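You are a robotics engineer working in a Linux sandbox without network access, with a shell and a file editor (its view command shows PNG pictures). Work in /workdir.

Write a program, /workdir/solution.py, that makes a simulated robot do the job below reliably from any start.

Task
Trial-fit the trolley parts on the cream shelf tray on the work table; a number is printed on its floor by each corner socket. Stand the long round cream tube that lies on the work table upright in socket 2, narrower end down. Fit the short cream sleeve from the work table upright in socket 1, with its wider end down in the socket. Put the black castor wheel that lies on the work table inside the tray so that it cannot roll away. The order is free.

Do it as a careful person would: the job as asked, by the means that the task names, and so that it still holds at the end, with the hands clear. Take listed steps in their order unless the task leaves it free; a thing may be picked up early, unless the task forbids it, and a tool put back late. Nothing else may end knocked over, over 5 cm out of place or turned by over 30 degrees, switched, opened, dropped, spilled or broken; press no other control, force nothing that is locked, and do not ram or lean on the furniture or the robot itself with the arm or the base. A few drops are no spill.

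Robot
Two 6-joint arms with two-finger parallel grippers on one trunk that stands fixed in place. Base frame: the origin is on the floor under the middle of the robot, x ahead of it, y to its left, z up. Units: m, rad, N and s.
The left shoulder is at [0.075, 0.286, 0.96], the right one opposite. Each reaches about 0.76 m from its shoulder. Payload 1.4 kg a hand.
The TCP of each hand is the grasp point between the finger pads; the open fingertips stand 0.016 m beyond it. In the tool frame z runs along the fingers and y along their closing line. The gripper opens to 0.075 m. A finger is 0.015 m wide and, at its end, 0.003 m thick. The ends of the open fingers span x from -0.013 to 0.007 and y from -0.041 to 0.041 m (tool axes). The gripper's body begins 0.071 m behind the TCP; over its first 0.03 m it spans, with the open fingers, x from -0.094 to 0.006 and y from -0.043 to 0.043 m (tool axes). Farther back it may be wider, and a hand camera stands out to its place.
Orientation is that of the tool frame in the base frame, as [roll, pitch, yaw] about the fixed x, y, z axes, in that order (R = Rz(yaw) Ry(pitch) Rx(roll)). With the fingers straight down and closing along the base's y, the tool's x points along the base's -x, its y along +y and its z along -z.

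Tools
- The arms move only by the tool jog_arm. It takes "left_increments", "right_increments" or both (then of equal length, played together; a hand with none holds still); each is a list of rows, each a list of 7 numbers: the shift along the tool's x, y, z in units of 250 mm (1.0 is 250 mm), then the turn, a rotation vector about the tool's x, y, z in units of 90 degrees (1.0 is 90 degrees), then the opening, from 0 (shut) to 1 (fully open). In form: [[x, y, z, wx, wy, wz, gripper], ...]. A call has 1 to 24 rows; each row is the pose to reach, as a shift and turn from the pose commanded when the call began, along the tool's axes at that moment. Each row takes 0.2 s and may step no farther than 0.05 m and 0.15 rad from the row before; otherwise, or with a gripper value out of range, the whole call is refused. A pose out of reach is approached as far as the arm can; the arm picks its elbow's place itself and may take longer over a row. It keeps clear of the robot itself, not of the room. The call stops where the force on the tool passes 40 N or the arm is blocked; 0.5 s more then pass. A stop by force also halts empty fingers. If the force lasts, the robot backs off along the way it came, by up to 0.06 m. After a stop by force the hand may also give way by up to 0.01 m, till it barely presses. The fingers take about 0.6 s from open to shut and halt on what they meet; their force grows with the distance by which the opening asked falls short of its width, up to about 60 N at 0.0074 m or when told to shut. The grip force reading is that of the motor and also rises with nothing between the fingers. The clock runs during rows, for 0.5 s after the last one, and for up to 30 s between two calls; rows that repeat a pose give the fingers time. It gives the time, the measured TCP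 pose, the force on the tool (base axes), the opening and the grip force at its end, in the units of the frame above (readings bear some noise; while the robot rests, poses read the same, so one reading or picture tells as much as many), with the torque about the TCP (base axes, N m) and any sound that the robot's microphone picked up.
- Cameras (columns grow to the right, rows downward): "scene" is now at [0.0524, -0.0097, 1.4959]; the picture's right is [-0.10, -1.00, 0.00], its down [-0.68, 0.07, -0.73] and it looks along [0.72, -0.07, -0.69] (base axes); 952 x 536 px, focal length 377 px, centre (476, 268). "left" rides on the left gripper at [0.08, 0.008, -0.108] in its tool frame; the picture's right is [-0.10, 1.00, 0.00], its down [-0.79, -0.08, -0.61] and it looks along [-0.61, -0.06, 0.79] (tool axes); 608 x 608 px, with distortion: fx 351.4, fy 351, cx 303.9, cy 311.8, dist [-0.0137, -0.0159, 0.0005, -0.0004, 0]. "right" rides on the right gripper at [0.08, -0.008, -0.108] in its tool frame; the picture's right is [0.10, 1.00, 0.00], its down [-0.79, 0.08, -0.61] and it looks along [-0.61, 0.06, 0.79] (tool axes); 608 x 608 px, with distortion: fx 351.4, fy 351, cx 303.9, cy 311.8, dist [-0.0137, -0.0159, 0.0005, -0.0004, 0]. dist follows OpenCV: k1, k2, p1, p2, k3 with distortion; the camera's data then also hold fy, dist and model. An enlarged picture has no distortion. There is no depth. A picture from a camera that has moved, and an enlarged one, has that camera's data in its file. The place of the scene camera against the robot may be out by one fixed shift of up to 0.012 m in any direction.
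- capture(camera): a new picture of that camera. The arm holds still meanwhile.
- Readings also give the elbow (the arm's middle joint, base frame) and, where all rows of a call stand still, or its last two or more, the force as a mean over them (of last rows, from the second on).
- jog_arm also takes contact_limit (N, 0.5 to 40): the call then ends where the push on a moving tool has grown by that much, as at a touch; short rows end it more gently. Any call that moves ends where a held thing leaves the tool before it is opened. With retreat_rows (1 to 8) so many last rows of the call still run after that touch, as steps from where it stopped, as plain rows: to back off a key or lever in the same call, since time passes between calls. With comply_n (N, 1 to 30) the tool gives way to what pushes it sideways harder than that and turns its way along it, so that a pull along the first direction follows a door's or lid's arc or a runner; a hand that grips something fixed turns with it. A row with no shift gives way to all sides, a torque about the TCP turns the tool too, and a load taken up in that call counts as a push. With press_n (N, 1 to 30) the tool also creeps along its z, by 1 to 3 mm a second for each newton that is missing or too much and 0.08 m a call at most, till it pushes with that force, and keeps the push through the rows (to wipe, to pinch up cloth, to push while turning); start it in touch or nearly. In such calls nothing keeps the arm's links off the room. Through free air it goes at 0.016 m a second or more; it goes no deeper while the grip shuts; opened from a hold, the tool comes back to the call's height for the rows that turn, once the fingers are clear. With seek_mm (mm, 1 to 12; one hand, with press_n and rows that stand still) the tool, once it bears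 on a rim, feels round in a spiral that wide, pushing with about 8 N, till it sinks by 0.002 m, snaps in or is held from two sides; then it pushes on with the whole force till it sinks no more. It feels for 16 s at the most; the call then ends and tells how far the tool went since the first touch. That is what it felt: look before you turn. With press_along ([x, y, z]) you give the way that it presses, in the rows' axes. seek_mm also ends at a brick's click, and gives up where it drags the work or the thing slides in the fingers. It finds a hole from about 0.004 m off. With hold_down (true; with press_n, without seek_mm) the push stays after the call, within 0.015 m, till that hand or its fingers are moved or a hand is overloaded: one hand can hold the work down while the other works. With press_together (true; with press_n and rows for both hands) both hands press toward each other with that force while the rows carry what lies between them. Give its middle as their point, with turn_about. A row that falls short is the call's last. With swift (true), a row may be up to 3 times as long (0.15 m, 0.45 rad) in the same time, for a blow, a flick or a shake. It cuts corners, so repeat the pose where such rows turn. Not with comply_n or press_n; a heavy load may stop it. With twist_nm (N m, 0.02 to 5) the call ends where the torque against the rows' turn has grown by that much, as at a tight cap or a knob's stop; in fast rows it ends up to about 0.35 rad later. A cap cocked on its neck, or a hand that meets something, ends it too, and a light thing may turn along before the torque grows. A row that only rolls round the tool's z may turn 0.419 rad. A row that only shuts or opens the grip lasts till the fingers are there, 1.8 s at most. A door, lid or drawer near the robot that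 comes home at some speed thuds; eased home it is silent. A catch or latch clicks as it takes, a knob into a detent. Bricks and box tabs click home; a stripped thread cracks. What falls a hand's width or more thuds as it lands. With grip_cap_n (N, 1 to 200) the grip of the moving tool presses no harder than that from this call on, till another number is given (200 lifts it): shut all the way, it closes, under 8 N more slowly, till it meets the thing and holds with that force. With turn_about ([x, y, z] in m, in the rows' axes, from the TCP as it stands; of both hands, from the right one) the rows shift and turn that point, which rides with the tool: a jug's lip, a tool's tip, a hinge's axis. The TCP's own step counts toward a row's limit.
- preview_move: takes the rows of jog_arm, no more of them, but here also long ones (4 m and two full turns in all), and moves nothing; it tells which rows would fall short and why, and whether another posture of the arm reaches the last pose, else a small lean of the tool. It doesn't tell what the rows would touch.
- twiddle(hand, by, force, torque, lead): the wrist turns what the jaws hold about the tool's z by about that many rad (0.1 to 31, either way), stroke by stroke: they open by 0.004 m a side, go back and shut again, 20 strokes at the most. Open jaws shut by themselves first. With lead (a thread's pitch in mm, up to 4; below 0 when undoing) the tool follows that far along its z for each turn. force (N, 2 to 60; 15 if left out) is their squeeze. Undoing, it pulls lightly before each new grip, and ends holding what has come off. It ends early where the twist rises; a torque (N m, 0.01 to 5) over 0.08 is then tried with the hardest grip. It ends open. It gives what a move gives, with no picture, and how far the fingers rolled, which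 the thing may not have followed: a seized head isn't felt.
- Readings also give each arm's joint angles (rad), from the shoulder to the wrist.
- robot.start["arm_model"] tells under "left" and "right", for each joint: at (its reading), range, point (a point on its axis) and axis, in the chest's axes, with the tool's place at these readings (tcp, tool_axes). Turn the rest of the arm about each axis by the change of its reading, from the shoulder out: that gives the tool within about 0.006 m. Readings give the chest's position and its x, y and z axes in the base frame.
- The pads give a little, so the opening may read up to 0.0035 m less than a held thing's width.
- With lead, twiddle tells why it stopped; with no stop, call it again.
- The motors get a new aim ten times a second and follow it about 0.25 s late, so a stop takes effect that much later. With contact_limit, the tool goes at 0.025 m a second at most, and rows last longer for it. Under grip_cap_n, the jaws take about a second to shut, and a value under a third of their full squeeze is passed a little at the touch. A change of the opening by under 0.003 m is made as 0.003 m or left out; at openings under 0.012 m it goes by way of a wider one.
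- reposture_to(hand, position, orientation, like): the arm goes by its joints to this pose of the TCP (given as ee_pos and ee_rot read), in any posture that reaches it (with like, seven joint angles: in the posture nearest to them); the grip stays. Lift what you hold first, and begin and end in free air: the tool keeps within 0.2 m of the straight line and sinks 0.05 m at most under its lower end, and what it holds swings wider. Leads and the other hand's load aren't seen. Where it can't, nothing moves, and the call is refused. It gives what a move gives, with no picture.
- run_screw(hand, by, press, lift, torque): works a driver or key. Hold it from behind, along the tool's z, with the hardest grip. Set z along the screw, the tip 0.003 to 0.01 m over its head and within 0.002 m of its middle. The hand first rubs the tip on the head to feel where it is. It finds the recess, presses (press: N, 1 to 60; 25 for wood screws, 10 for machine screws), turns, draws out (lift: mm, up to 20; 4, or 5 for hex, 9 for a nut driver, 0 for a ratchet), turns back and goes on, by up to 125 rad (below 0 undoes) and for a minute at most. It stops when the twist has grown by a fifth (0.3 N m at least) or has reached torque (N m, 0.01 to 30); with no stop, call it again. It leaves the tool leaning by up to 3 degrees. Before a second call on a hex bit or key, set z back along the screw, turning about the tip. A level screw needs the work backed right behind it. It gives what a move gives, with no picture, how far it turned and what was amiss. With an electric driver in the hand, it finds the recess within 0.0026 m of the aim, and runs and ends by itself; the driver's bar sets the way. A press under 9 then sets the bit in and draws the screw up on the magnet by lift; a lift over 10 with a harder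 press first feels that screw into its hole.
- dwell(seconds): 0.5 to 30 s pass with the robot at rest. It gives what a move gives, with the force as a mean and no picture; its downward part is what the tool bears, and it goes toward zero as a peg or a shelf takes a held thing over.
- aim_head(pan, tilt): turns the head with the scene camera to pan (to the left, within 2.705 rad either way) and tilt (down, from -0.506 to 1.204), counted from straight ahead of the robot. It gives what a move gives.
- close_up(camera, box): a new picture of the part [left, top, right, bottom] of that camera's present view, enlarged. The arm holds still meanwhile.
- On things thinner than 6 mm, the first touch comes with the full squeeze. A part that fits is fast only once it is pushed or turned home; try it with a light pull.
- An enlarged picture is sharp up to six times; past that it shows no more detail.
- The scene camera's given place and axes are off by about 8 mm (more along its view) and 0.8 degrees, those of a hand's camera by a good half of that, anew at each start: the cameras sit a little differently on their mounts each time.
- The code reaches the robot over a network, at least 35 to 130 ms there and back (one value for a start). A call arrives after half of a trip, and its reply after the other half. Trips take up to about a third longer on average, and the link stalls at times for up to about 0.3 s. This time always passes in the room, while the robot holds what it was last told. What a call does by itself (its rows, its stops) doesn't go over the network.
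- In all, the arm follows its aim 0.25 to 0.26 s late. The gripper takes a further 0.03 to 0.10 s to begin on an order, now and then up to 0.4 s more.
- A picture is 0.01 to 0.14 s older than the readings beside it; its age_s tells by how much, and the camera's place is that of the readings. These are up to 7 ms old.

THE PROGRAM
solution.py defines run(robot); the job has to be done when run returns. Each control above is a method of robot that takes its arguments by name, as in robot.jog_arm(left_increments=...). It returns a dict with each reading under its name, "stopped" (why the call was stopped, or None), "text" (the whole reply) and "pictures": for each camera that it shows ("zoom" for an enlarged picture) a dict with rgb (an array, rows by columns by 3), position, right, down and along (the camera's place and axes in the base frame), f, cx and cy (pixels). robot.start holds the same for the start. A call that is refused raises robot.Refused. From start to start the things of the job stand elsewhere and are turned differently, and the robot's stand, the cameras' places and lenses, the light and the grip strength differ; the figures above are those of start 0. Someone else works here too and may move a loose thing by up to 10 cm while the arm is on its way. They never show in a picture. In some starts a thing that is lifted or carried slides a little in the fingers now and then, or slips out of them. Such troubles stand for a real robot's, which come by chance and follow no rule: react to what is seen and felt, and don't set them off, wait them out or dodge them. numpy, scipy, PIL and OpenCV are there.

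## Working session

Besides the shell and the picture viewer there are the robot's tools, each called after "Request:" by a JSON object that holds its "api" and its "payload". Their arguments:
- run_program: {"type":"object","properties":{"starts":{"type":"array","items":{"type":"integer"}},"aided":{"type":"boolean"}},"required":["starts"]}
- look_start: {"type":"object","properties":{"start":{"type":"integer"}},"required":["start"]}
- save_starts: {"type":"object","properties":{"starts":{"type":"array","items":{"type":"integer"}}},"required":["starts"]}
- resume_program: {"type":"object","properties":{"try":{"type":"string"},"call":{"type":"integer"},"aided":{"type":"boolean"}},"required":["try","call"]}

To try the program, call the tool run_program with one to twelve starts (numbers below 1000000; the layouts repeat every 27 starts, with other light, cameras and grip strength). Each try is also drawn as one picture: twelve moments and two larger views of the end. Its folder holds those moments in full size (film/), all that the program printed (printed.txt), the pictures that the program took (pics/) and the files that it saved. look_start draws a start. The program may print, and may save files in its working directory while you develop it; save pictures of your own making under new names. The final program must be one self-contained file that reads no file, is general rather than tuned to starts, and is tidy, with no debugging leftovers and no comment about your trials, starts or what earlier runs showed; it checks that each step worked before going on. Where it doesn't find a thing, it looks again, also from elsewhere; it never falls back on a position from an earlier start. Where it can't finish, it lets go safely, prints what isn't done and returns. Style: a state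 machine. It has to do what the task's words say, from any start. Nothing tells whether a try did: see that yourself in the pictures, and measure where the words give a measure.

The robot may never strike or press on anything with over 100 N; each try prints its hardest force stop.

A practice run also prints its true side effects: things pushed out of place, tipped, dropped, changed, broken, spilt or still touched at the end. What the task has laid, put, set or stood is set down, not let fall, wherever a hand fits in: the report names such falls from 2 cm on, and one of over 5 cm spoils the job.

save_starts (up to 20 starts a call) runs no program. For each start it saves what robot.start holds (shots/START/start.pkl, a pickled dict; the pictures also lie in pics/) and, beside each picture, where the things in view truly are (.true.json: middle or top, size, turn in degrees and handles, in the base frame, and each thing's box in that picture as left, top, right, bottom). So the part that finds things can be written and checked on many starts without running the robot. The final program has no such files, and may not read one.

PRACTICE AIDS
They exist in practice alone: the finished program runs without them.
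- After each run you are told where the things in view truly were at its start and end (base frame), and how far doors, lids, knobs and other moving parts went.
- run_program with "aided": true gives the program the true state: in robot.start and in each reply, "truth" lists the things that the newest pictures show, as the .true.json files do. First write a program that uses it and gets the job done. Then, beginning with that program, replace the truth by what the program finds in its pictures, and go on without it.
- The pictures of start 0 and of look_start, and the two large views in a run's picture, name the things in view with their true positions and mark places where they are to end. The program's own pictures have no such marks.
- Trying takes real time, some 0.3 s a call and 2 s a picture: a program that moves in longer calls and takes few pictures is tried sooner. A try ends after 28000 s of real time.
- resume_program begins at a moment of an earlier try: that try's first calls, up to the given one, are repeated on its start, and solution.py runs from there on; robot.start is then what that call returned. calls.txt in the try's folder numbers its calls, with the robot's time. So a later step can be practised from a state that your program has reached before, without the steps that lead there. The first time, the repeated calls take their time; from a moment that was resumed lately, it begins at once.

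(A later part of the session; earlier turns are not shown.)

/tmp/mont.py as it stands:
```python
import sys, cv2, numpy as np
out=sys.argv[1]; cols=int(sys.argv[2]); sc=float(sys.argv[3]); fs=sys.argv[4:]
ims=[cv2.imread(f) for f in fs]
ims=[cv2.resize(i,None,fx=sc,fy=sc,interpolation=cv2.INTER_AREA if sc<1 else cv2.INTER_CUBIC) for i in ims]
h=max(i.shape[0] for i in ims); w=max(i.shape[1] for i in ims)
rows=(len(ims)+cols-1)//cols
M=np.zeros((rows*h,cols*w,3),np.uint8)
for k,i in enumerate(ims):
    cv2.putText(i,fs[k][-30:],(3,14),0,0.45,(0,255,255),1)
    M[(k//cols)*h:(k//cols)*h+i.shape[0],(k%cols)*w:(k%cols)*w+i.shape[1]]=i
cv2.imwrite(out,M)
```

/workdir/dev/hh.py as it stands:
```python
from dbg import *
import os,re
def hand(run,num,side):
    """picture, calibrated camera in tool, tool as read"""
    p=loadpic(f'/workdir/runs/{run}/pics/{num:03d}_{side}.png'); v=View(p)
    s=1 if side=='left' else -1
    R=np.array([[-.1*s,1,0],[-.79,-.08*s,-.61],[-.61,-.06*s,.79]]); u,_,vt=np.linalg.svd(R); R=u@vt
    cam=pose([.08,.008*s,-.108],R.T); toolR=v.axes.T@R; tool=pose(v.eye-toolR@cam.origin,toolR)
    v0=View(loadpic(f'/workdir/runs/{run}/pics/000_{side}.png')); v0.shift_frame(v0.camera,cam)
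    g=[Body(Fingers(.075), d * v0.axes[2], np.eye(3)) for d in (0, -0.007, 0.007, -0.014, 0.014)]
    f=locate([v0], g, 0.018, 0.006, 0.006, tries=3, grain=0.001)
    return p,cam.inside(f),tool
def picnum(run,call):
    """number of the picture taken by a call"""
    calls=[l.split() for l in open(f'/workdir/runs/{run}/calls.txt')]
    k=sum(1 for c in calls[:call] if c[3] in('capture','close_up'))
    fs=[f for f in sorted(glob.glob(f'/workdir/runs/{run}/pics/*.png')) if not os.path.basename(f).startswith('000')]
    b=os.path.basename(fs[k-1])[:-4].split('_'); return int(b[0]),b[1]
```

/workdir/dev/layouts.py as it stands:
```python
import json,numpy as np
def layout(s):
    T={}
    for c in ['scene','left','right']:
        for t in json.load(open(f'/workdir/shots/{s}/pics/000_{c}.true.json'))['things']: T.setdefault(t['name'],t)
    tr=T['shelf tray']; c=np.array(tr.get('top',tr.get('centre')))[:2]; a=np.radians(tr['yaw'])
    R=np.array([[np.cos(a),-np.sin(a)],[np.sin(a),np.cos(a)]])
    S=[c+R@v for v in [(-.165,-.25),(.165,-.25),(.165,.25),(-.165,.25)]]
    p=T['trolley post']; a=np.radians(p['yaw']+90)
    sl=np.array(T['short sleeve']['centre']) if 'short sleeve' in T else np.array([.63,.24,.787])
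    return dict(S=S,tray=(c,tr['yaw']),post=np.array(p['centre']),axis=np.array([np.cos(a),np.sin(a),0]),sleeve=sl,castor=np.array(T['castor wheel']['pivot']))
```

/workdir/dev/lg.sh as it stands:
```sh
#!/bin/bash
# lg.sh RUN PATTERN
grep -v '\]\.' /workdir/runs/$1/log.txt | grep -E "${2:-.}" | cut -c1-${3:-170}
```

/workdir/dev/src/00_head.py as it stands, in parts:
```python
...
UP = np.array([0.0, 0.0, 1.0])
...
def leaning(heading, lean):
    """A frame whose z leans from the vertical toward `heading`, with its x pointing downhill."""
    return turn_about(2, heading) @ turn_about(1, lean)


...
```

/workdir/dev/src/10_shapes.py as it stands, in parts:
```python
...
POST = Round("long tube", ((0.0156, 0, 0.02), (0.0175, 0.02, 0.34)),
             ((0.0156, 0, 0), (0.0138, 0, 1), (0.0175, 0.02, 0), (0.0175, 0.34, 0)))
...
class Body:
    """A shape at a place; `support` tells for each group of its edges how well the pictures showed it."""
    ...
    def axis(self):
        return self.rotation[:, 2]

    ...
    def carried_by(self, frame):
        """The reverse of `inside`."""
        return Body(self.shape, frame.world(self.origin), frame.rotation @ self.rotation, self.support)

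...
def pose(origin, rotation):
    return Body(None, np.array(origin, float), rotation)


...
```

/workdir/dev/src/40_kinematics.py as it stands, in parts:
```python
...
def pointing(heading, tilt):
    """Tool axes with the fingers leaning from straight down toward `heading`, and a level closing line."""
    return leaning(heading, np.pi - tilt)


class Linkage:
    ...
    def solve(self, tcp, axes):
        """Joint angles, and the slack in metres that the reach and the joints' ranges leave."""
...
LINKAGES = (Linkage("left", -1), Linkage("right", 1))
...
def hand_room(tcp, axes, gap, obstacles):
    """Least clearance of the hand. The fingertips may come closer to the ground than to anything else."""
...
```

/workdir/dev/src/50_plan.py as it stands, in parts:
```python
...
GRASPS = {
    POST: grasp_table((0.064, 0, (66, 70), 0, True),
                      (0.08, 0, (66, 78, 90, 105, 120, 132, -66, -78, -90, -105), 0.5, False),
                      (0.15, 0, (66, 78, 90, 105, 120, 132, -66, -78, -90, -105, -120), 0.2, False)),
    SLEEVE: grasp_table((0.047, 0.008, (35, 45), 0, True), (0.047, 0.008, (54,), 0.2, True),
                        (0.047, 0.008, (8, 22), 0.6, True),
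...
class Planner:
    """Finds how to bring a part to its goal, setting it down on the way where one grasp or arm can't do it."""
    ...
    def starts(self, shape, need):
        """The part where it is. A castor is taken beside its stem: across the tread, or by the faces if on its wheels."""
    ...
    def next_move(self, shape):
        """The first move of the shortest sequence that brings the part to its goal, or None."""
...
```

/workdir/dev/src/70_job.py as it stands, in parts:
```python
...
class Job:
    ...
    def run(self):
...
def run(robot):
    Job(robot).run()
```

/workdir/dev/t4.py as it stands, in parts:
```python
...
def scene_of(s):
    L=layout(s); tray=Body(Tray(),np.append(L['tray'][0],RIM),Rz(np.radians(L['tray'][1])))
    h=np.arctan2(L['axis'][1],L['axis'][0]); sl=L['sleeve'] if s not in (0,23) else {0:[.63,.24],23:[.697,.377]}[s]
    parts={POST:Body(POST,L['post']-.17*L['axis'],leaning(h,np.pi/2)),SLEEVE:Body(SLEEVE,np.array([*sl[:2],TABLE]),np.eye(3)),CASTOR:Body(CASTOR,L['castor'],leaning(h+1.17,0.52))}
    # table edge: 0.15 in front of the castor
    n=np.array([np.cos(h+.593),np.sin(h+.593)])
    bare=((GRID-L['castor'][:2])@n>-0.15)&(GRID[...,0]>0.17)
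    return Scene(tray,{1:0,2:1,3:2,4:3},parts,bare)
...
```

```bash
cd /workdir; echo 27; dev/lg.sh 024_start27 'tray \[|post|move' 190 | tail -6; echo 63; dev/lg.sh 024_start63 'tray \[|post|sleeve \[|move|slide|left \[' 190 | tail -14;  awk -F'[][]' '$2>=165' runs/024_start63/log.txt | grep -E 'cand|sockets' | cut -c1-120; echo 80; dev/lg.sh 024_start80 'post \[|move long|sight Round|TROUBLE' 170 | sed -n '10,42p'
```

```text
27
[19] move castor wheel PICK right [0.   0.   0.52 0.3  1.  ] [565.0, -105.0, 792.0] [7.9, -26.8, -32.2] False
[56] tray [724.7, -45.0, 805.0] -89.8 0.87 {1: 0, 2: 1, 3: 2, 4: 3} from home [0.0, 0.0, 0.0] 0.0 true [0.718, -0.047, 0.771]
[56]    trolley post [736.0, -435.9, 777.6] q 0.82 lean 90.2 head -48.6 err [8.0, 2.1, -0.4] 90  [148.3, -97.5, -26.8]
[56] move short sleeve PICK left [0.05 0.01 0.79 0.   1.  ] [474.2, 119.1, 785.0] [0.0, -0.3, -14.9] True
[116] tray [724.8, -45.2, 805.0] -89.8 0.82 {1: 0, 2: 1, 3: 2, 4: 3} from home [0.1, -0.1, 0.0] 0.0 true [0.718, -0.047, 0.771]
[116]    trolley post [736.3, -436.1, 777.3] q 0.81 lean 90.2 head -48.6 err [8.3, 1.9, -0.7] 90  [148.4, -97.4, -27.2]
63
[55] move short sleeve SLIDE_TRAY left [0.05 0.01 0.61 0.   1.  ] [666.0, 59.7, 805.0] [0.0, -0.0, 17.2] False
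[55] slide left [0.0, 0.0, 0.0] [0.0, -0.0, 17.2] at [534.2, 303.4, 798.0]
[65]   left [-1.5, 3.5, 0.3] [0.6, 0.5, -0.2] [1.6, 0.0, 0.9]
[80] tray [666.4, 46.7, 805.0] 22.8 0.86 {3: 0, 4: 1, 1: 2, 2: 3} from home [0.4, -13.0, 0.0] 15.6 true [0.662, 0.04, 0.771]
[80]    short sleeve [361.6, 192.6, 787.6] q 0.75 lean 0.3 head 19.4 err [1.6, 1.6, 0.6] 0  [-360.0, -148.6, -44.4]
[80]    trolley post [462.6, -367.0, 777.7] q 0.81 lean 90.3 head -33.1 err [10.6, 4.0, 0.7] 90  [-97.1, -487.2, -26.5]
[80] move short sleeve PICK left [0.05 0.01 0.94 0.2  1.  ] [721.4, 341.2, 785.0] [0.0, -0.3, -19.4] True
[127] tray [669.0, 47.2, 805.0] 22.3 0.8 {3: 0, 4: 1, 1: 2, 2: 3} from home [3.0, -12.5, 0.0] 15.1 true [0.665, 0.04, 0.771]
[127]    short sleeve [725.7, 340.6, 811.9] q 0.6 lean 1.7 head 24.8 err [-1.3, 7.6, 0.9] 0 DONE [-1.8, -0.9, -20.0]
[127]    trolley post [462.6, -367.0, 777.6] q 0.81 lean 90.3 head -33.1 err [10.6, 4.0, 0.6] 90  [-101.3, -490.1, -26.6]
[127] move long tube PICK right [0.06 0.   1.22 0.   1.  ] [421.5, 215.9, 785.0] [-26.0, -87.5, 25.9] True
[185] tray [669.6, 48.0, 805.0] 22.1 0.64 {3: 0, 4: 1, 1: 2, 2: 3} from home [3.6, -11.7, 0.0] 14.9 true [0.665, 0.041, 0.771]
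[185]    short sleeve [766.2, 359.4, 776.5] q 0.62 lean 88.5 head 25.2 err [37.2, 25.4, -34.5] 0  [13.4, 6.2, -29.2]
[185]    trolley post [422.5, 217.6, 951.1] q 0.55 lean 1.6 head 31.2 err [1.5, 2.6, -3.9] 0 DONE [-4.3, -2.6, -23.8]
[175].    sockets [0.89, 0.83, 0.38, 0.46]
[176].    cand castor wheel [(0.71, np.False_), (0.71, np.False_)]
[177].    cand castor wheel [(0.67, np.True_), (0.67, np.True_)]
[179].    cand long tube [(0.55, np.True_), (0.55, np.True_)]
[180].    cand short sleeve [(0.45, np.True_), (0.45, np.True_)]
[181].    cand short sleeve [(0.62, np.True_), (0.41, np.True_)]
[182].    cand short sleeve [(0.6, np.False_), (0.22, np.False_)]
[183].    cand short sleeve [(0.28, np.False_), (0.27, np.False_)]
[184].    cand short sleeve [(0.64, np.False_), (0.25, np.False_)]
[185].    cand short sleeve [(0.25, np.True_), (0.24, np.True_)]
[185].    cand short sleeve [(0.47, np.True_), (0.47, np.True_)]
80
[99]   sight Round (0.75, [1.3, -1.6, -0.9], [0.1, -0.7, -0.1])
[102]   sight Round (0.74, [0.7, 0.5, -0.9], [-0.1, -2.2, 0.1])
[106]   sight Round (0.78, [-2.0, 0.9, 0.8], [0.4, 0.6, -0.6])
[108]   sight Round (0.74, [0.5, 1.8, -0.8], [-0.3, -1.7, 0.3])
[171]    trolley post [440.5, -272.9, 777.7] q 0.79 lean 90.3 head -34.6 err [-11.5, -1.9, 0.7] 90  [-492.5, -380.0, -26.4]
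[171] move long tube SLIDE_TRAY left [0.06 0.   1.15 0.   1.  ] [474.1, 154.6, 805.0] [0.0, 0.0, 0.0] False
[195]    trolley post [440.5, -272.9, 777.8] q 0.79 lean 90.3 head -34.6 err [-11.5, -1.9, 0.8] 90  [-454.8, -434.3, -26.3]
[195] move long tube PICK left [0.08 0.   2.3  0.5  0.  ] [250.0, 490.0, 777.5] [-0.1, -0.3, 19.6] False
[200]   sight Round (0.81, [-17.4, -10.2, -1.1], [-0.5, -3.4, -0.5])
[202]   sight Round (0.8, [-0.2, -0.8, 0.5], [-0.1, -0.2, -0.1])
[204]   sight Round (0.77, [-1.3, 3.2, 0.2], [-0.1, 0.1, -0.1])
[207]   sight Round (0.37, [8.5, -0.6, -0.3], [-0.6, -2.2, -0.6])
[207] TROUBLE the long tube isn't where it was seen
[223]    trolley post [440.5, -273.0, 777.6] q 0.79 lean 90.3 head -34.6 err [-11.5, -2.0, 0.6] 90  [-454.7, -434.3, -26.5]
[223] move long tube PICK left [0.08 0.   2.3  0.5  0.  ] [250.0, 490.0, 777.5] [-0.1, -0.3, 19.6] False
[228]   sight Round (0.74, [-19.1, -10.6, -0.4], [-0.6, -3.2, -0.6])
[230]   sight Round (0.8, [1.3, -0.5, -0.6], [-0.1, -0.3, -0.1])
[232]   sight Round (0.79, [-1.3, 3.8, 0.6], [-0.1, -0.0, -0.1])
[235]   sight Round (0.4, [6.0, -1.1, 12.6], [-0.4, 0.9, -0.4])
[235] TROUBLE the long tube isn't where it was seen
[252]    trolley post [440.5, -273.0, 777.7] q 0.78 lean 90.3 head -34.6 err [-11.5, -2.0, 0.7] 90  [-454.7, -434.3, -26.5]
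[252] move long tube PICK left [0.08 0.   2.3  0.5  0.  ] [250.0, 490.0, 777.5] [-0.1, -0.3, 19.6] False
[257]   sight Round (0.81, [-17.6, -10.4, -1.4], [-0.6, -3.2, -0.6])
[259]   sight Round (0.79, [-0.1, -0.8, 1.0], [-0.1, -0.3, -0.1])
[261]   sight Round (0.79, [-1.6, 3.5, 0.3], [-0.2, 0.0, -0.2])
[263]   sight Round (0.78, [-0.2, 0.3, -0.3], [-0.0, -0.0, -0.0])
[265]   sight Round (0.46, [9.9, 0.3, -3.3], [0.4, -1.0, 0.4])
[265] TROUBLE the long tube isn't where it was seen
[281]    trolley post [440.5, -272.9, 777.7] q 0.79 lean 90.3 head -34.6 err [-11.5, -1.9, 0.7] 90  [-454.8, -434.3, -26.4]
[281] move long tube PICK left [0.08 0.   2.3  0.5  0.  ] [250.0, 490.0, 777.5] [-0.1, -0.3, 19.6] False
[286]   sight Round (0.82, [-18.0, -10.2, -1.4], [-0.6, -3.3, -0.7])
[288]   sight Round (0.8, [0.4, -0.8, 0.6], [0.0, -0.3, 0.0])
[290]   sight Round (0.81, [-1.5, 3.3, 0.1], [-0.2, -0.0, -0.2])
```

```bash
cd /workdir; python - <<'EOF'
import sys; sys.path.insert(0,'/workdir/dev')
from hh import *
n=picnum('024_start63',180)[0]; m=picnum('024_start27',116)[0]
sc=sorted(glob.glob('/workdir/runs/024_start27/pics/*_scene.png'))[-1]
import subprocess
subprocess.run(['python','/tmp/mont.py','/tmp/m.png','3','0.55',*[sorted(glob.glob(f'/workdir/runs/024_start80/snap/{c}_*'))[0] for c in (204,207,235)],f'/workdir/runs/024_start63/pics/{n:03d}_zoom.png',sc,sorted(glob.glob('/workdir/runs/024_start14/snap/122_*'))[0]])
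EOF
sed -n '/^\[1[01][0-9]\] move long/,/TROUBLE/p' runs/024_start14/log.txt | cut -c1-140 | head -40; dev/lg.sh 024_start14 'move' | head
```

```text
[103] move long tube PICK right [0.15 0.   2.09 0.2  0.  ] [425.0, -175.0, 777.5] [-0.2, -0.1, -40.1] False
[103] == PICK
[104].    jog 24 [204.4, -75.8, -47.1] miss [-3.8, 2.4, 0.5] [-1.8, 2.3, 0.3]
[105].    jog 24 [250.0, 128.3, -61.7] miss [-2.8, -0.2, 2.7] [-4.0, 1.4, 0.3]
[106].    jog 19 [98.1, 230.5, -53.3] miss [-1.8, -2.9, 1.1] [-7.7, -1.7, 0.6]
[107]   sight Round (0.98, [5.0, 15.0, -5.6], [0.4, -0.1, 0.7])
[107]   off 0.08 [5.7, 16.8, -5.0] [-0.4, -0.5, -0.7]
[108].    jog 3 [3.3, 18.0, 1.6] miss [2.1, 0.7, 1.3] [-6.5, -3.1, -0.3]
[109]   sight Round (0.97, [4.6, 0.6, -1.1], [0.0, -0.3, 0.0])
[109]   off 0.08 [6.4, -1.3, -1.3] [-0.4, 0.6, -0.4]
[110].    jog 5 [12.5, -10.3, -41.1] miss [-2.3, 3.5, -0.7] [-10.0, -3.2, 1.1]
[111]   sight Round (0.8, [-0.1, -2.6, 0.6], [0.1, 0.1, 0.1])
[111]   off 0.035 [-3.8, -4.6, 2.1] [0.1, -0.1, 0.2]
[112].    jog 5 [15.2, -16.2, -30.3] miss [-2.1, -2.6, 0.6] [-5.7, -0.5, 0.5]
[113].    jog 2 [2.1, 2.6, -0.6] miss [1.4, -1.2, 1.2] [-3.7, -0.2, 0.9]
[114]   sight Round (0.79, [3.9, -1.5, -2.9], [-0.0, 0.0, -0.0])
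[114]   off 0.0 [6.1, -1.3, -2.7] [0.1, 0.2, -0.2]
[115].    jog 2 [-6.2, 2.7, -0.7] miss [5.0, -0.8, -2.2] [5.0, 1.4, 1.4]
[116].    jog 2 [-5.0, 0.8, 2.2] miss [2.7, -0.6, -2.0] [5.9, 0.6, -0.9]
[117].    jog 2 [-2.7, 0.6, 2.0] miss [-0.1, -0.5, -1.8] [5.7, -0.6, -1.2]
[118]   sight Round (0.76, [-4.6, 1.2, 1.7], [-0.1, -0.1, -0.2])
[118]   off 0.0 [-5.4, 2.4, -0.1] [-0.3, 0.1, 0.7]
[119].    jog 2 [5.2, -0.7, 2.8] miss [-4.7, 0.6, 4.3] [-4.9, -1.2, 0.3]
[120].    jog 2 [4.7, -0.6, -4.3] miss [-0.7, 0.8, 3.5] [-3.7, -0.5, 1.1]
[121].    jog 2 [0.7, -0.8, -3.5] miss [1.7, 0.7, 0.5] [-0.9, 0.4, 1.3]
[122]   sight Round (0.78, [7.5, -0.1, -3.4], [0.1, 0.1, 0.1])
[122]   off 0.0 [8.7, -2.0, -3.3] [0.0, 0.3, -0.4]
[122] TROUBLE the hand doesn't get to the long tube
[18] move castor wheel PICK right [0.   0.   0.79 0.8  1.  ] [600.0, 35.0, 792.0] [6.9, -26.9, -28.4] False
[57] move short sleeve PICK left [0.05 0.01 0.79 0.   1.  ] [540.8, 284.0, 785.0] [0.1, -0.2, -44.7] True
[103] move long tube PICK right [0.15 0.   2.09 0.2  0.  ] [425.0, -175.0, 777.5] [-0.2, -0.1, -40.1] False
[136] move long tube PICK right [0.08 0.   1.83 0.5  0.  ] [425.0, -175.0, 777.5] [-0.2, -0.1, -40.1] False
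[175] move long tube PICK right [0.06 0.   1.15 0.   1.  ] [508.5, -43.7, 785.0] [-58.1, -76.0, 57.8] True
```

View /tmp/m.png

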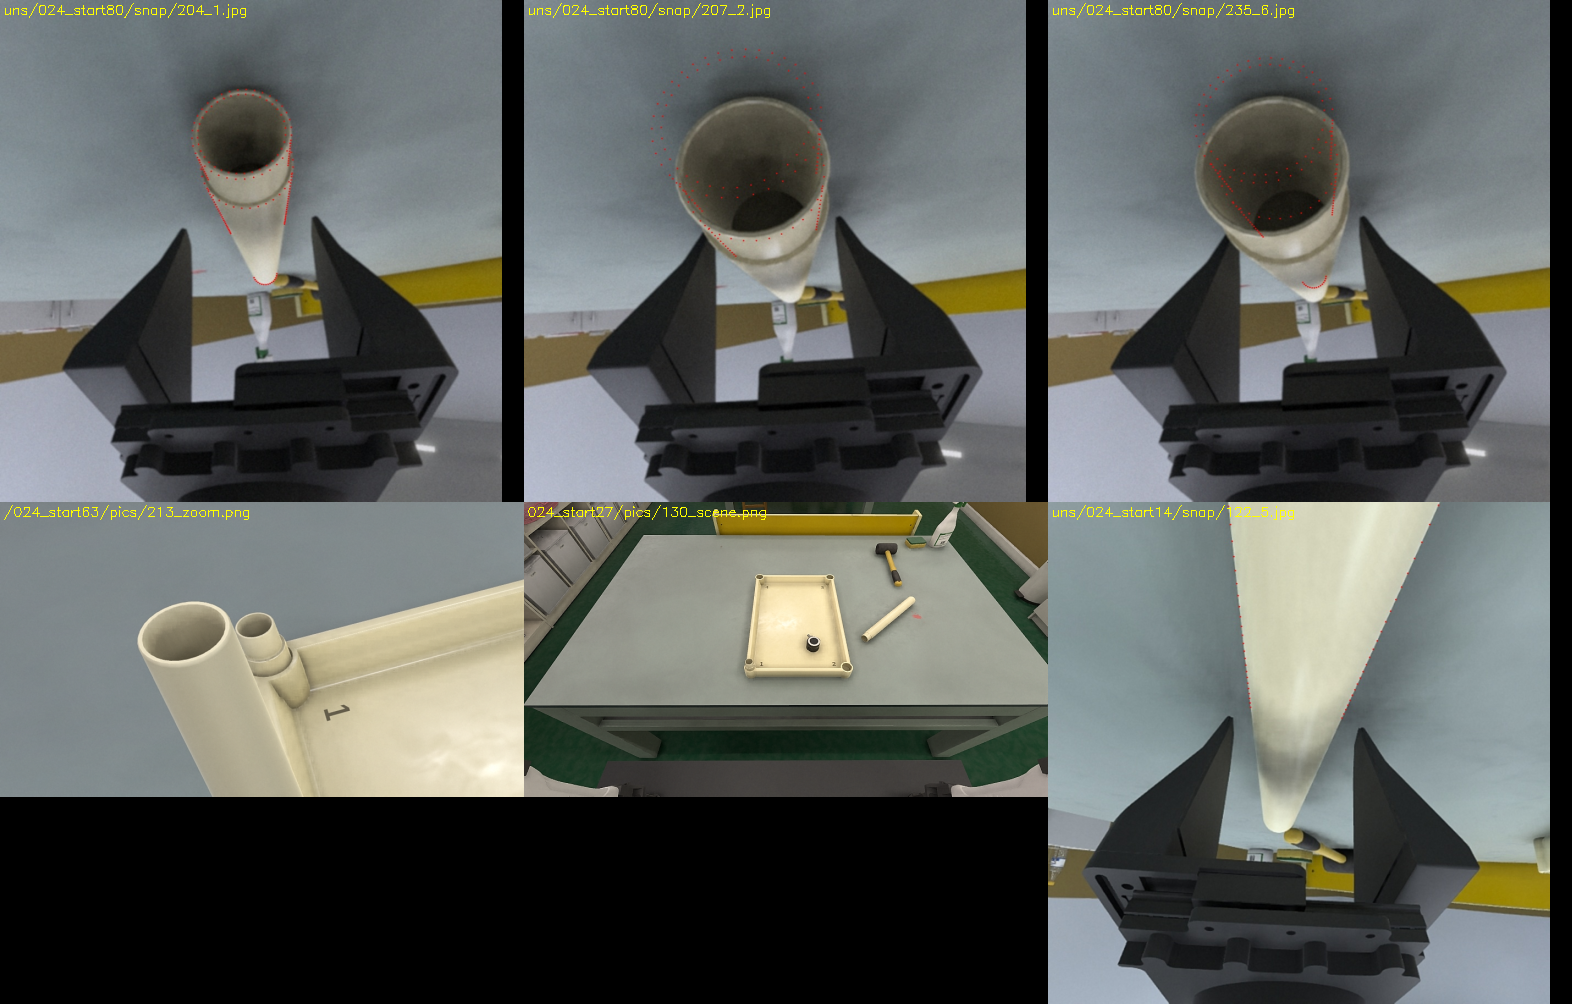

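```bash
cd /workdir; grep -A12 'TEXT' runs/024_start80/log.txt | cut -c1-300 | grep -v -E '_(ee|ft|joint|elbow)' | head -8; awk -F'[][]' '$2>=620 && $2<=690' runs/024_start80/log.txt | grep -E 'hold|pushed|entered|upright|depth|SHORT|==|held|\[68[3-8]\]' | cut -c1-170 | tail -32;  awk -F'[][]' '$2>=259 && $2<=267' runs/024_start35/log.txt | cut -c1-150
```

```text
[684] TEXT t: 1178.1
left_contact_force: [-10.6, 1.9, 6.3]
left_width: 0.0339
left_gripper_force: 52.6
right_contact_force: [-0.9, -0.4, -0.3]
[626] == RECOVER
[627] == SET_DOWN
[630]   held (0.88, [69.0, -0.3, 12.1], [0.1, 5.8, -0.1]) 0.0339
[637] == RELEASE
[641] == SURVEY
[653] == CHOOSE
[653] == PICK
[663]   held (0.89, [58.9, -0.0, 26.4], [-0.0, 0.2, 0.1]) 0.0339
[663] == CARRY_TO_SOCKET
[663]   hold [47.2, 12.1] [-4.4, -1.3, 44.4]
[667]   held (0.87, [59.0, -0.1, 25.8], [0.0, -0.0, -0.1]) 0.0339
[667] == LINE_UP
[670]   held (0.89, [59.1, -0.1, 25.9], [0.0, 0.4, -0.0]) 0.0339
[673]   held (0.89, [58.9, -0.1, 26.2], [0.0, 0.0, -0.1]) 0.0339
[676]   held (0.86, [59.2, -0.0, 25.7], [0.0, 0.7, -0.0]) 0.0339
[676]   hold [50.9, 11.7] [-4.3, -1.3, 44.4]
[676] == ENTER
[677]   entered rtz [-0.4, 0.3, -14.4] (14.0, 3, [0.761, 0.264, 0.785]) [-4.5, 0.7, 2.7]
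[678]   upright rtz [6.2, -0.2, -15.0] (15.0, 1, [0.768, 0.264, 0.785]) [8.6, -1.7, 0.4]
[678] == PUSH_HOME
[680]   depth (0.43, [-0.1, 0.5, 15.8]) by readings [-4.8, 2.0, 15.4] true (15.0, 1, [0.768, 0.264, 0.785])
[681]   pushed 22 [-2.5, 1.6, -4.3] [0.2, 0.4, 0.1] [5.4, -0.4, -0.2]
[683]   depth None by readings [-2.1, -0.4, 19.7] true (20.0, 0, [0.764, 0.264, 0.785])
[684] TEXT t: 1178.1
[684].    jog 24 [-0.0, 0.0, -4.0] miss [-1.8, 0.0, 1.8] [-10.6, 1.9, 6.3]
[684]   pushed 25 [-1.8, 0.0, -2.2] [0.3, -1.6, -0.2] [-10.6, 1.9, 6.3]
[686]   depth None by readings [-0.1, -0.9, 21.9] true (20.0, 0, [0.766, 0.265, 0.785])
[686] == RELEASE
[687]   release long tube ([0.766, 0.265, 0.955], 0)
[688].    jog 1 [0.0, 0.0, 0.0] miss [3.9, -0.7, 2.3] [0.4, 0.0, 0.1]
[688] SHORT , approached as far as the arm can: row 1 (row 1: the arm can't take that pose from this posture; short by 0.0 m and 0.07 rad)
[690] == SURVEY
[259]   wall (0.98, [5.1, -0.6, 0.2]) skew [-0.9, -0.0, -3.0]
[260].    jog 4 [5.0, 0.6, -33.7] miss [-2.2, 0.3, 1.1] [-1.8, 0.6, 2.3]
[261].    jog 1 [0.0, 0.0, 0.0] miss [8.2, -2.1, -0.4] [-3.2, 1.2, -0.1]
[261]   pinched 0.0174 [6.0, -1.8, 0.7]
[262].    jog 17 [78.1, 1.4, -0.0] miss [2.5, -2.9, 0.0] [-7.3, 2.3, 0.7]
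[262]   left [-2.5, 2.9, -0.0] [0.2, 1.2, 0.8] [-7.3, 2.3, 0.7]
[263].    jog 1 [0.0, 0.0, 0.0] miss [4.0, -1.8, 0.9] [1.0, 0.0, 0.5]
[263] SHORT , approached as far as the arm can: row 1 (row 1: the arm can't take that pose from this posture; short by 0.0 m and 0.087 rad)
[264].    jog 6 [0.0, 0.0, 60.0] miss [-18.7, 8.2, -18.6] [2.2, -1.3, -1.3]
[264] == SURVEY
[265].    jog 24 [-57.6, 318.5, 76.3] miss [1.3, -2.7, 2.9] [6.6, 1.4, 1.4]
[266].    jog 24 [-223.2, 151.2, 60.3] miss [2.7, 1.3, 1.4] [2.9, 5.7, 1.9]
[267].    jog 24 [-208.1, -42.6, 40.0] miss [1.4, 2.4, -0.1] [0.1, 4.4, 1.8]
```

```bash
cd /workdir/dev; cat > /tmp/t.py <<'EOF'
import sys; sys.path.insert(0,'/workdir/dev')
from t4 import *
sc=scene_of(0); h=np.radians(-48.6); ax=np.array([np.cos(h),np.sin(h),0])
sc.parts[POST]=Body(POST,np.array([.7363,-.4361,.7775])-.17*ax,leaning(h,np.pi/2))
P=Planner(sc)
for need in (.016,.008,0):
    st=P.starts(POST,need); print(need,[(a,GRASPS[POST][g][0],round(np.degrees(GRASPS[POST][g][2])),round(st.cost[0,a,g],1)) for a,g in zip(*np.nonzero(np.isfinite(st.cost[0])))])
print(P.next_move(POST))
b=sc.parts[POST]
for hh in (.02,.04,.064,.08):
  for t in (105,120,132,140):
    ax_=pointing(np.pi,np.radians(t)); 
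    for spin in (0,np.pi):
        tool=pose(hh*UP,pointing(spin,np.radians(t))).carried_by(b)
        if tool.axis[2]<0: print(hh,t,round(LINKAGES[1].solve(tool.origin,tool.rotation)[1]*1000),round(LINKAGES[1].solve(tool.origin+.08*UP,tool.rotation)[1]*1000),round(1000*hand_room(tool.origin,tool.rotation,.063,[sc.tray])),end=' | ')
  print()
EOF
python /tmp/t.py
```

```text
0.016 []
0.008 []
0 [(np.int64(1), np.float64(0.08), 132, np.float64(3.9))]
None
0.02 105 -31 -46 13 | 0.02 120 12 -3 9 | 0.02 132 44 32 -19 | 0.02 140 57 54 -24 | 
0.04 105 -45 -59 13 | 0.04 120 0 -14 12 | 0.04 132 33 21 -18 | 0.04 140 53 43 -26 | 
0.064 105 -61 -75 13 | 0.064 120 -16 -29 14 | 0.064 132 19 7 -3 | 0.064 140 40 30 -8 | 
0.08 105 -73 -86 13 | 0.08 120 -26 -40 14 | 0.08 132 9 -3 8 | 0.08 140 30 21 2 | 
```

```bash
cd /workdir && wc -l dev/src/*.py && cat dev/src/00_head.py dev/src/10_shapes.py
```

```text
   65 dev/src/00_head.py
  218 dev/src/10_shapes.py
  244 dev/src/20_vision.py
  296 dev/src/30_survey.py
  140 dev/src/40_kinematics.py
  227 dev/src/50_plan.py
  235 dev/src/60_arm.py
  388 dev/src/70_job.py
 1813 total
"""Trial-fit the trolley parts on the shelf tray.

The head camera surveys the table before every step. The step is planned from that survey, and the
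camera on the working hand guides each grasp and each fit. All things are found by fitting the
outlines of their shapes to edges in the pictures.
"""
import contextlib
import itertools
from dataclasses import dataclass, field, replace
from enum import Enum, auto

import cv2
import numpy as np
from scipy.optimize import least_squares
from scipy.spatial.transform import Rotation

TABLE = 0.76
FLOOR = TABLE + 0.011
RIM = TABLE + 0.045
SOCKET_DEPTH = 0.02
SNUG_DEPTH = 0.016  # a tube slides in this far; the rest takes a firm push
UP = np.array([0.0, 0.0, 1.0])
FLAT = np.array([1.0, 1.0, 0.0])


def norm(v):
    return np.linalg.norm(v, axis=-1)


def unit(v):
    return v / np.maximum(norm(v), 1e-12)[..., None]


def turn_by(vector):
    vector = np.asarray(vector, float)
    return Rotation.from_rotvec(vector.reshape(-1, 3)).as_matrix().reshape(*vector.shape, 3)


def turn_about(axis, angle):
    """Rotation about the x (0), y (1) or z (2) axis; `angle` may be an array."""
    return turn_by(np.multiply.outer(angle, np.eye(3)[axis]))


def turn_vector(rotation):
    return Rotation.from_matrix(rotation).as_rotvec()


def angle_between(a, b):
    return np.arctan2(norm(np.cross(a, b)), a @ b)


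def turn_onto(a, b):
    """The smallest rotation that takes direction a to direction b."""
    return turn_by(unit(np.cross(a, b) + np.cross(a, [6e-10, 8e-10, 0.0])) * angle_between(a, b))


def leaning(heading, lean):
    """A frame whose z leans from the vertical toward `heading`, with its x pointing downhill."""
    return turn_about(2, heading) @ turn_about(1, lean)


def circle(count):
    return np.arange(count) * 2 * np.pi / count


# ---------------------------------------------------------------- shapes of the things

def slab_distance(a, b):
    """Signed distance to a region bounded in two ways, from the signed distances to each bound."""
    return np.hypot(np.maximum(a, 0), np.maximum(b, 0)) + np.minimum(np.maximum(a, b), 0)


def ring_edges(radius, height, polarity, count=36):
    """Points, tangents and polarity on a circle; polarity 1 means darker inside, seen from above."""
    angle = circle(count)
    c, s, zero = np.cos(angle), np.sin(angle), np.zeros(count)
    return np.stack([radius * c, radius * s, zero + height], 1), np.stack([-s, c, zero], 1), zero + polarity


def line_edges(start, end, polarity=0):
    way = np.subtract(end, start)
    count = int(np.clip(norm(way) / 0.0015, 6, 110))
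    along = (np.arange(count)[:, None] + 0.5) / count
    return start + along * way, np.tile(unit(way), (count, 1)), np.full(count, polarity)


def side_edges(radius, low, high, eye):
    """The two outlines of a cylinder about z."""
    spread = np.arccos(min(radius / max(np.hypot(eye[0], eye[1]), 1e-6), 1.0))
    sides = [np.arctan2(eye[1], eye[0]) + s * spread for s in (-1, 1)]
    feet = [np.array([radius * np.cos(a), radius * np.sin(a), 0.0]) for a in sides]
    return [line_edges(foot + (low + 0.0012) * UP, foot + (high - 0.0012) * UP) for foot in feet]


def gather(pieces):
    groups = np.concatenate([np.full(len(piece[0]), i) for i, piece in enumerate(pieces)])
    return (*(np.concatenate(column) for column in zip(*pieces)), groups)


class Shape:
    bulge = 0.0  # how far pieces that the shape leaves out may stand out of it
    faint = 0.04  # the least contrast of its edges
    play = 0.0  # how far its edges may be from where the shape has them

    def distance(self, p):
        """Signed distance from its surface; a shape that is only an outline hides nothing."""
        return np.ones(p.shape[:-1])


class Round(Shape):
    """A stack of cylinders (radius, from, to) about z, with circles (radius, height, polarity) that show as edges."""

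    def __init__(self, name, barrels, rings=()):
        self.name, self.barrels, self.rings = name, barrels, rings
        self.length = barrels[-1][2]
        self.radius = max(barrel[0] for barrel in barrels)
        low, high = barrels[0][1] + self.radius, self.length - self.radius
        self.spine = np.linspace(low, max(low, high), 2 + int(self.length / 0.025))[:, None] * UP
        self.skin = np.vstack([ring_edges(radius, height, 0, 16)[0] for radius, low, high in barrels
                               for height in np.linspace(low, high, 2 + int((high - low) / 0.008))])

    def distance(self, p):
        r = np.hypot(p[..., 0], p[..., 1])
        return np.min([slab_distance(r - radius, np.abs(p[..., 2] - (low + high) / 2) - (high - low) / 2)
                       for radius, low, high in self.barrels], 0)

    def edges(self, eye):
        pieces = [ring_edges(radius, height, polarity * np.sign(eye[2] - height))
                  for radius, height, polarity in self.rings
                  if not polarity or abs(eye[2] - height) > 0.25 * norm(eye[:2])]
        for barrel in self.barrels:
            pieces += side_edges(*barrel, eye)
        return gather(pieces)


class Wheel(Round):
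    """A black twin wheel about its middle, with a white ring on each face. Its hood and stem are left out."""
    bulge, faint, play = 0.02, 0.15, 0.001

    def edges(self, eye):
        near = np.sign(eye[2])
        pieces = [ring_edges(self.radius, -near * 0.016, near), *side_edges(self.radius, -0.018, 0.018, eye)]
        if abs(eye[2]) > self.length + 0.15 * norm(eye[:2]):
            pieces += [ring_edges(0.0222, near * 0.0213, -near), ring_edges(0.0155, near * 0.0213, near)]
        else:
            pieces += [ring_edges(self.radius, near * self.length, 0)]
        return gather(pieces)


POST = Round("long tube", ((0.0156, 0, 0.02), (0.0175, 0.02, 0.34)),
             ((0.0156, 0, 0), (0.0138, 0, 1), (0.0175, 0.02, 0), (0.0175, 0.34, 0)))
SLEEVE = Round("short sleeve", ((0.0156, 0.0005, 0.0335), (0.0129, 0.0335, 0.0535)),
               ((0.0156, 0.0005, 0), (0.0156, 0.0335, 0), (0.0129, 0.0535, 0), (0.0117, 0.0535, 1)))
CASTOR = Wheel("castor wheel", ((0.0252, -0.021, 0.021),))
SOCKET_NUMBER = {SLEEVE: 1, POST: 2}


class Tray(Shape):
    """The tray about the middle of its rim, or about one socket, whose edges alone are then used."""
    CORNERS = np.array([[-0.165, -0.25, 0], [0.165, -0.25, 0], [0.165, 0.25, 0], [-0.165, 0.25, 0]])
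    WALLS = np.linspace(CORNERS, np.roll(CORNERS, 1, 0), 10, endpoint=False).reshape(-1, 3)
    BORE, MOUTH, CHAMFER, BOSS, WALL = 0.0162, 0.0171, 0.0012, 0.021, 0.0083

    def __init__(self, corner=None):
        self.corners = range(4) if corner is None else [corner]
        self.about = np.zeros(3) if corner is None else self.CORNERS[corner]

    def outline(self, p):
        """Level distance from the line through the four sockets, negative inside."""
        beyond = np.abs(p + self.about) - self.CORNERS[2]
        return slab_distance(beyond[..., 0], beyond[..., 1])

    def distance(self, p):
        r = norm((np.abs(p + self.about) - self.CORNERS[2])[..., :2])
        z, outline = p[..., 2], self.outline(p)
        wall = np.hypot(outline - self.WALL, np.maximum(z + self.WALL + 0.001, 0)) - self.WALL
        boss = slab_distance(r - self.BOSS + 0.001, z + 0.001) - 0.001
        solid = np.minimum(np.minimum(wall, boss), slab_distance(outline, z - FLOOR + RIM))
        bore = np.maximum(r - self.BORE - np.maximum(z + self.CHAMFER, 0), -SOCKET_DEPTH - z)
        return np.maximum(solid, -bore)

    def edges(self, eye):
        pieces = []
        for place in self.CORNERS[self.corners] - self.about:
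            own = [ring_edges(self.MOUTH, 0, 1, 48), ring_edges(self.BORE, -self.CHAMFER, 1, 48),
                   ring_edges(0.0207, -0.0004, 0), *side_edges(self.BOSS, -0.03, -0.001, eye - place)]
            pieces += [(points + place, *rest) for points, *rest in own]
        return gather(pieces)


class Wall(Shape):
    """A stretch of the tray's wall along z, by its outer edge, with the darker table on the side of y."""

    def edges(self, eye):
        return gather([line_edges((0, Tray.WALL, -0.07), (0, Tray.WALL, 0.07), -1)])


class Fingers(Shape):
    """The two fingers in the tool frame, `gap` apart."""
    OUTLINE = np.array([[-46.2, 0.7, -40.0], [-18.7, 0.7, 2.0], [-5.0, 0.7, 16.9], [6.0, 0.7, 15.6],
                        [6.0, 3.1, 15.0], [6.0, 8.0, -12.0], [6.0, 23.0, -48.0]]) / 1000

    def __init__(self, gap):
        self.outlines = [(self.OUTLINE + [0, gap / 2, 0]) * [1, side, 1] for side in (-1, 1)]

    def edges(self, eye):
        return gather([line_edges(a, b, polarity) for outline, polarity in zip(self.outlines, (1, -1))
                       for a, b in zip(outline, outline[1:])])


@dataclass
class Body:
    """A shape at a place; `support` tells for each group of its edges how well the pictures showed it."""
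    shape: object
    origin: np.ndarray
    rotation: np.ndarray
    support: dict = field(default_factory=dict)

    @property
    def axis(self):
        return self.rotation[:, 2]

    @property
    def quality(self):
        return float(np.mean(list(self.support.values()))) if self.support else 0.0

    @property
    def lean(self):
        return angle_between(self.axis, UP)

    @property
    def heading(self):
        return np.arctan2(self.axis[1], self.axis[0])

    def local(self, points):
        return (points - self.origin) @ self.rotation

    def world(self, points):
        return points @ self.rotation.T + self.origin

    def distance(self, points):
        return self.shape.distance(self.local(points))

    def moved(self, shift, turn=np.eye(3), about=None):
        about = self.origin if about is None else about
        return Body(self.shape, about + turn @ (self.origin - about) + shift, turn @ self.rotation, self.support)

    def inside(self, frame):
        """This body as seen from the frame of another."""
        return Body(self.shape, frame.local(self.origin), frame.rotation.T @ self.rotation, self.support)

    def carried_by(self, frame):
        """The reverse of `inside`."""
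        return Body(self.shape, frame.world(self.origin), frame.rotation @ self.rotation, self.support)

    def turn_to(self, other):
        return turn_vector(other.rotation @ self.rotation.T)

    def toward(self, other, share):
        return self.moved(share * (other.origin - self.origin), turn_by(share * self.turn_to(other)))


def pose(origin, rotation):
    return Body(None, np.array(origin, float), rotation)


def socket_of(tray, corner):
    return Body(Tray(corner), tray.world(Tray.CORNERS[corner]), tray.rotation)


def seated(shape, socket, depth=SOCKET_DEPTH):
    return Body(shape, socket.origin - depth * UP, np.eye(3))


def ground_under(tray, points):
    return np.where(tray.shape.outline(tray.local(points)) < 0, FLOOR, TABLE)


def rest_height(shape, lean):
    """Height of a part's origin over the ground that it rests on, with its axis leaning by `lean`."""
    return max(radius * np.sin(lean) - height * np.cos(lean) for radius, *ends in shape.barrels for height in ends)
```

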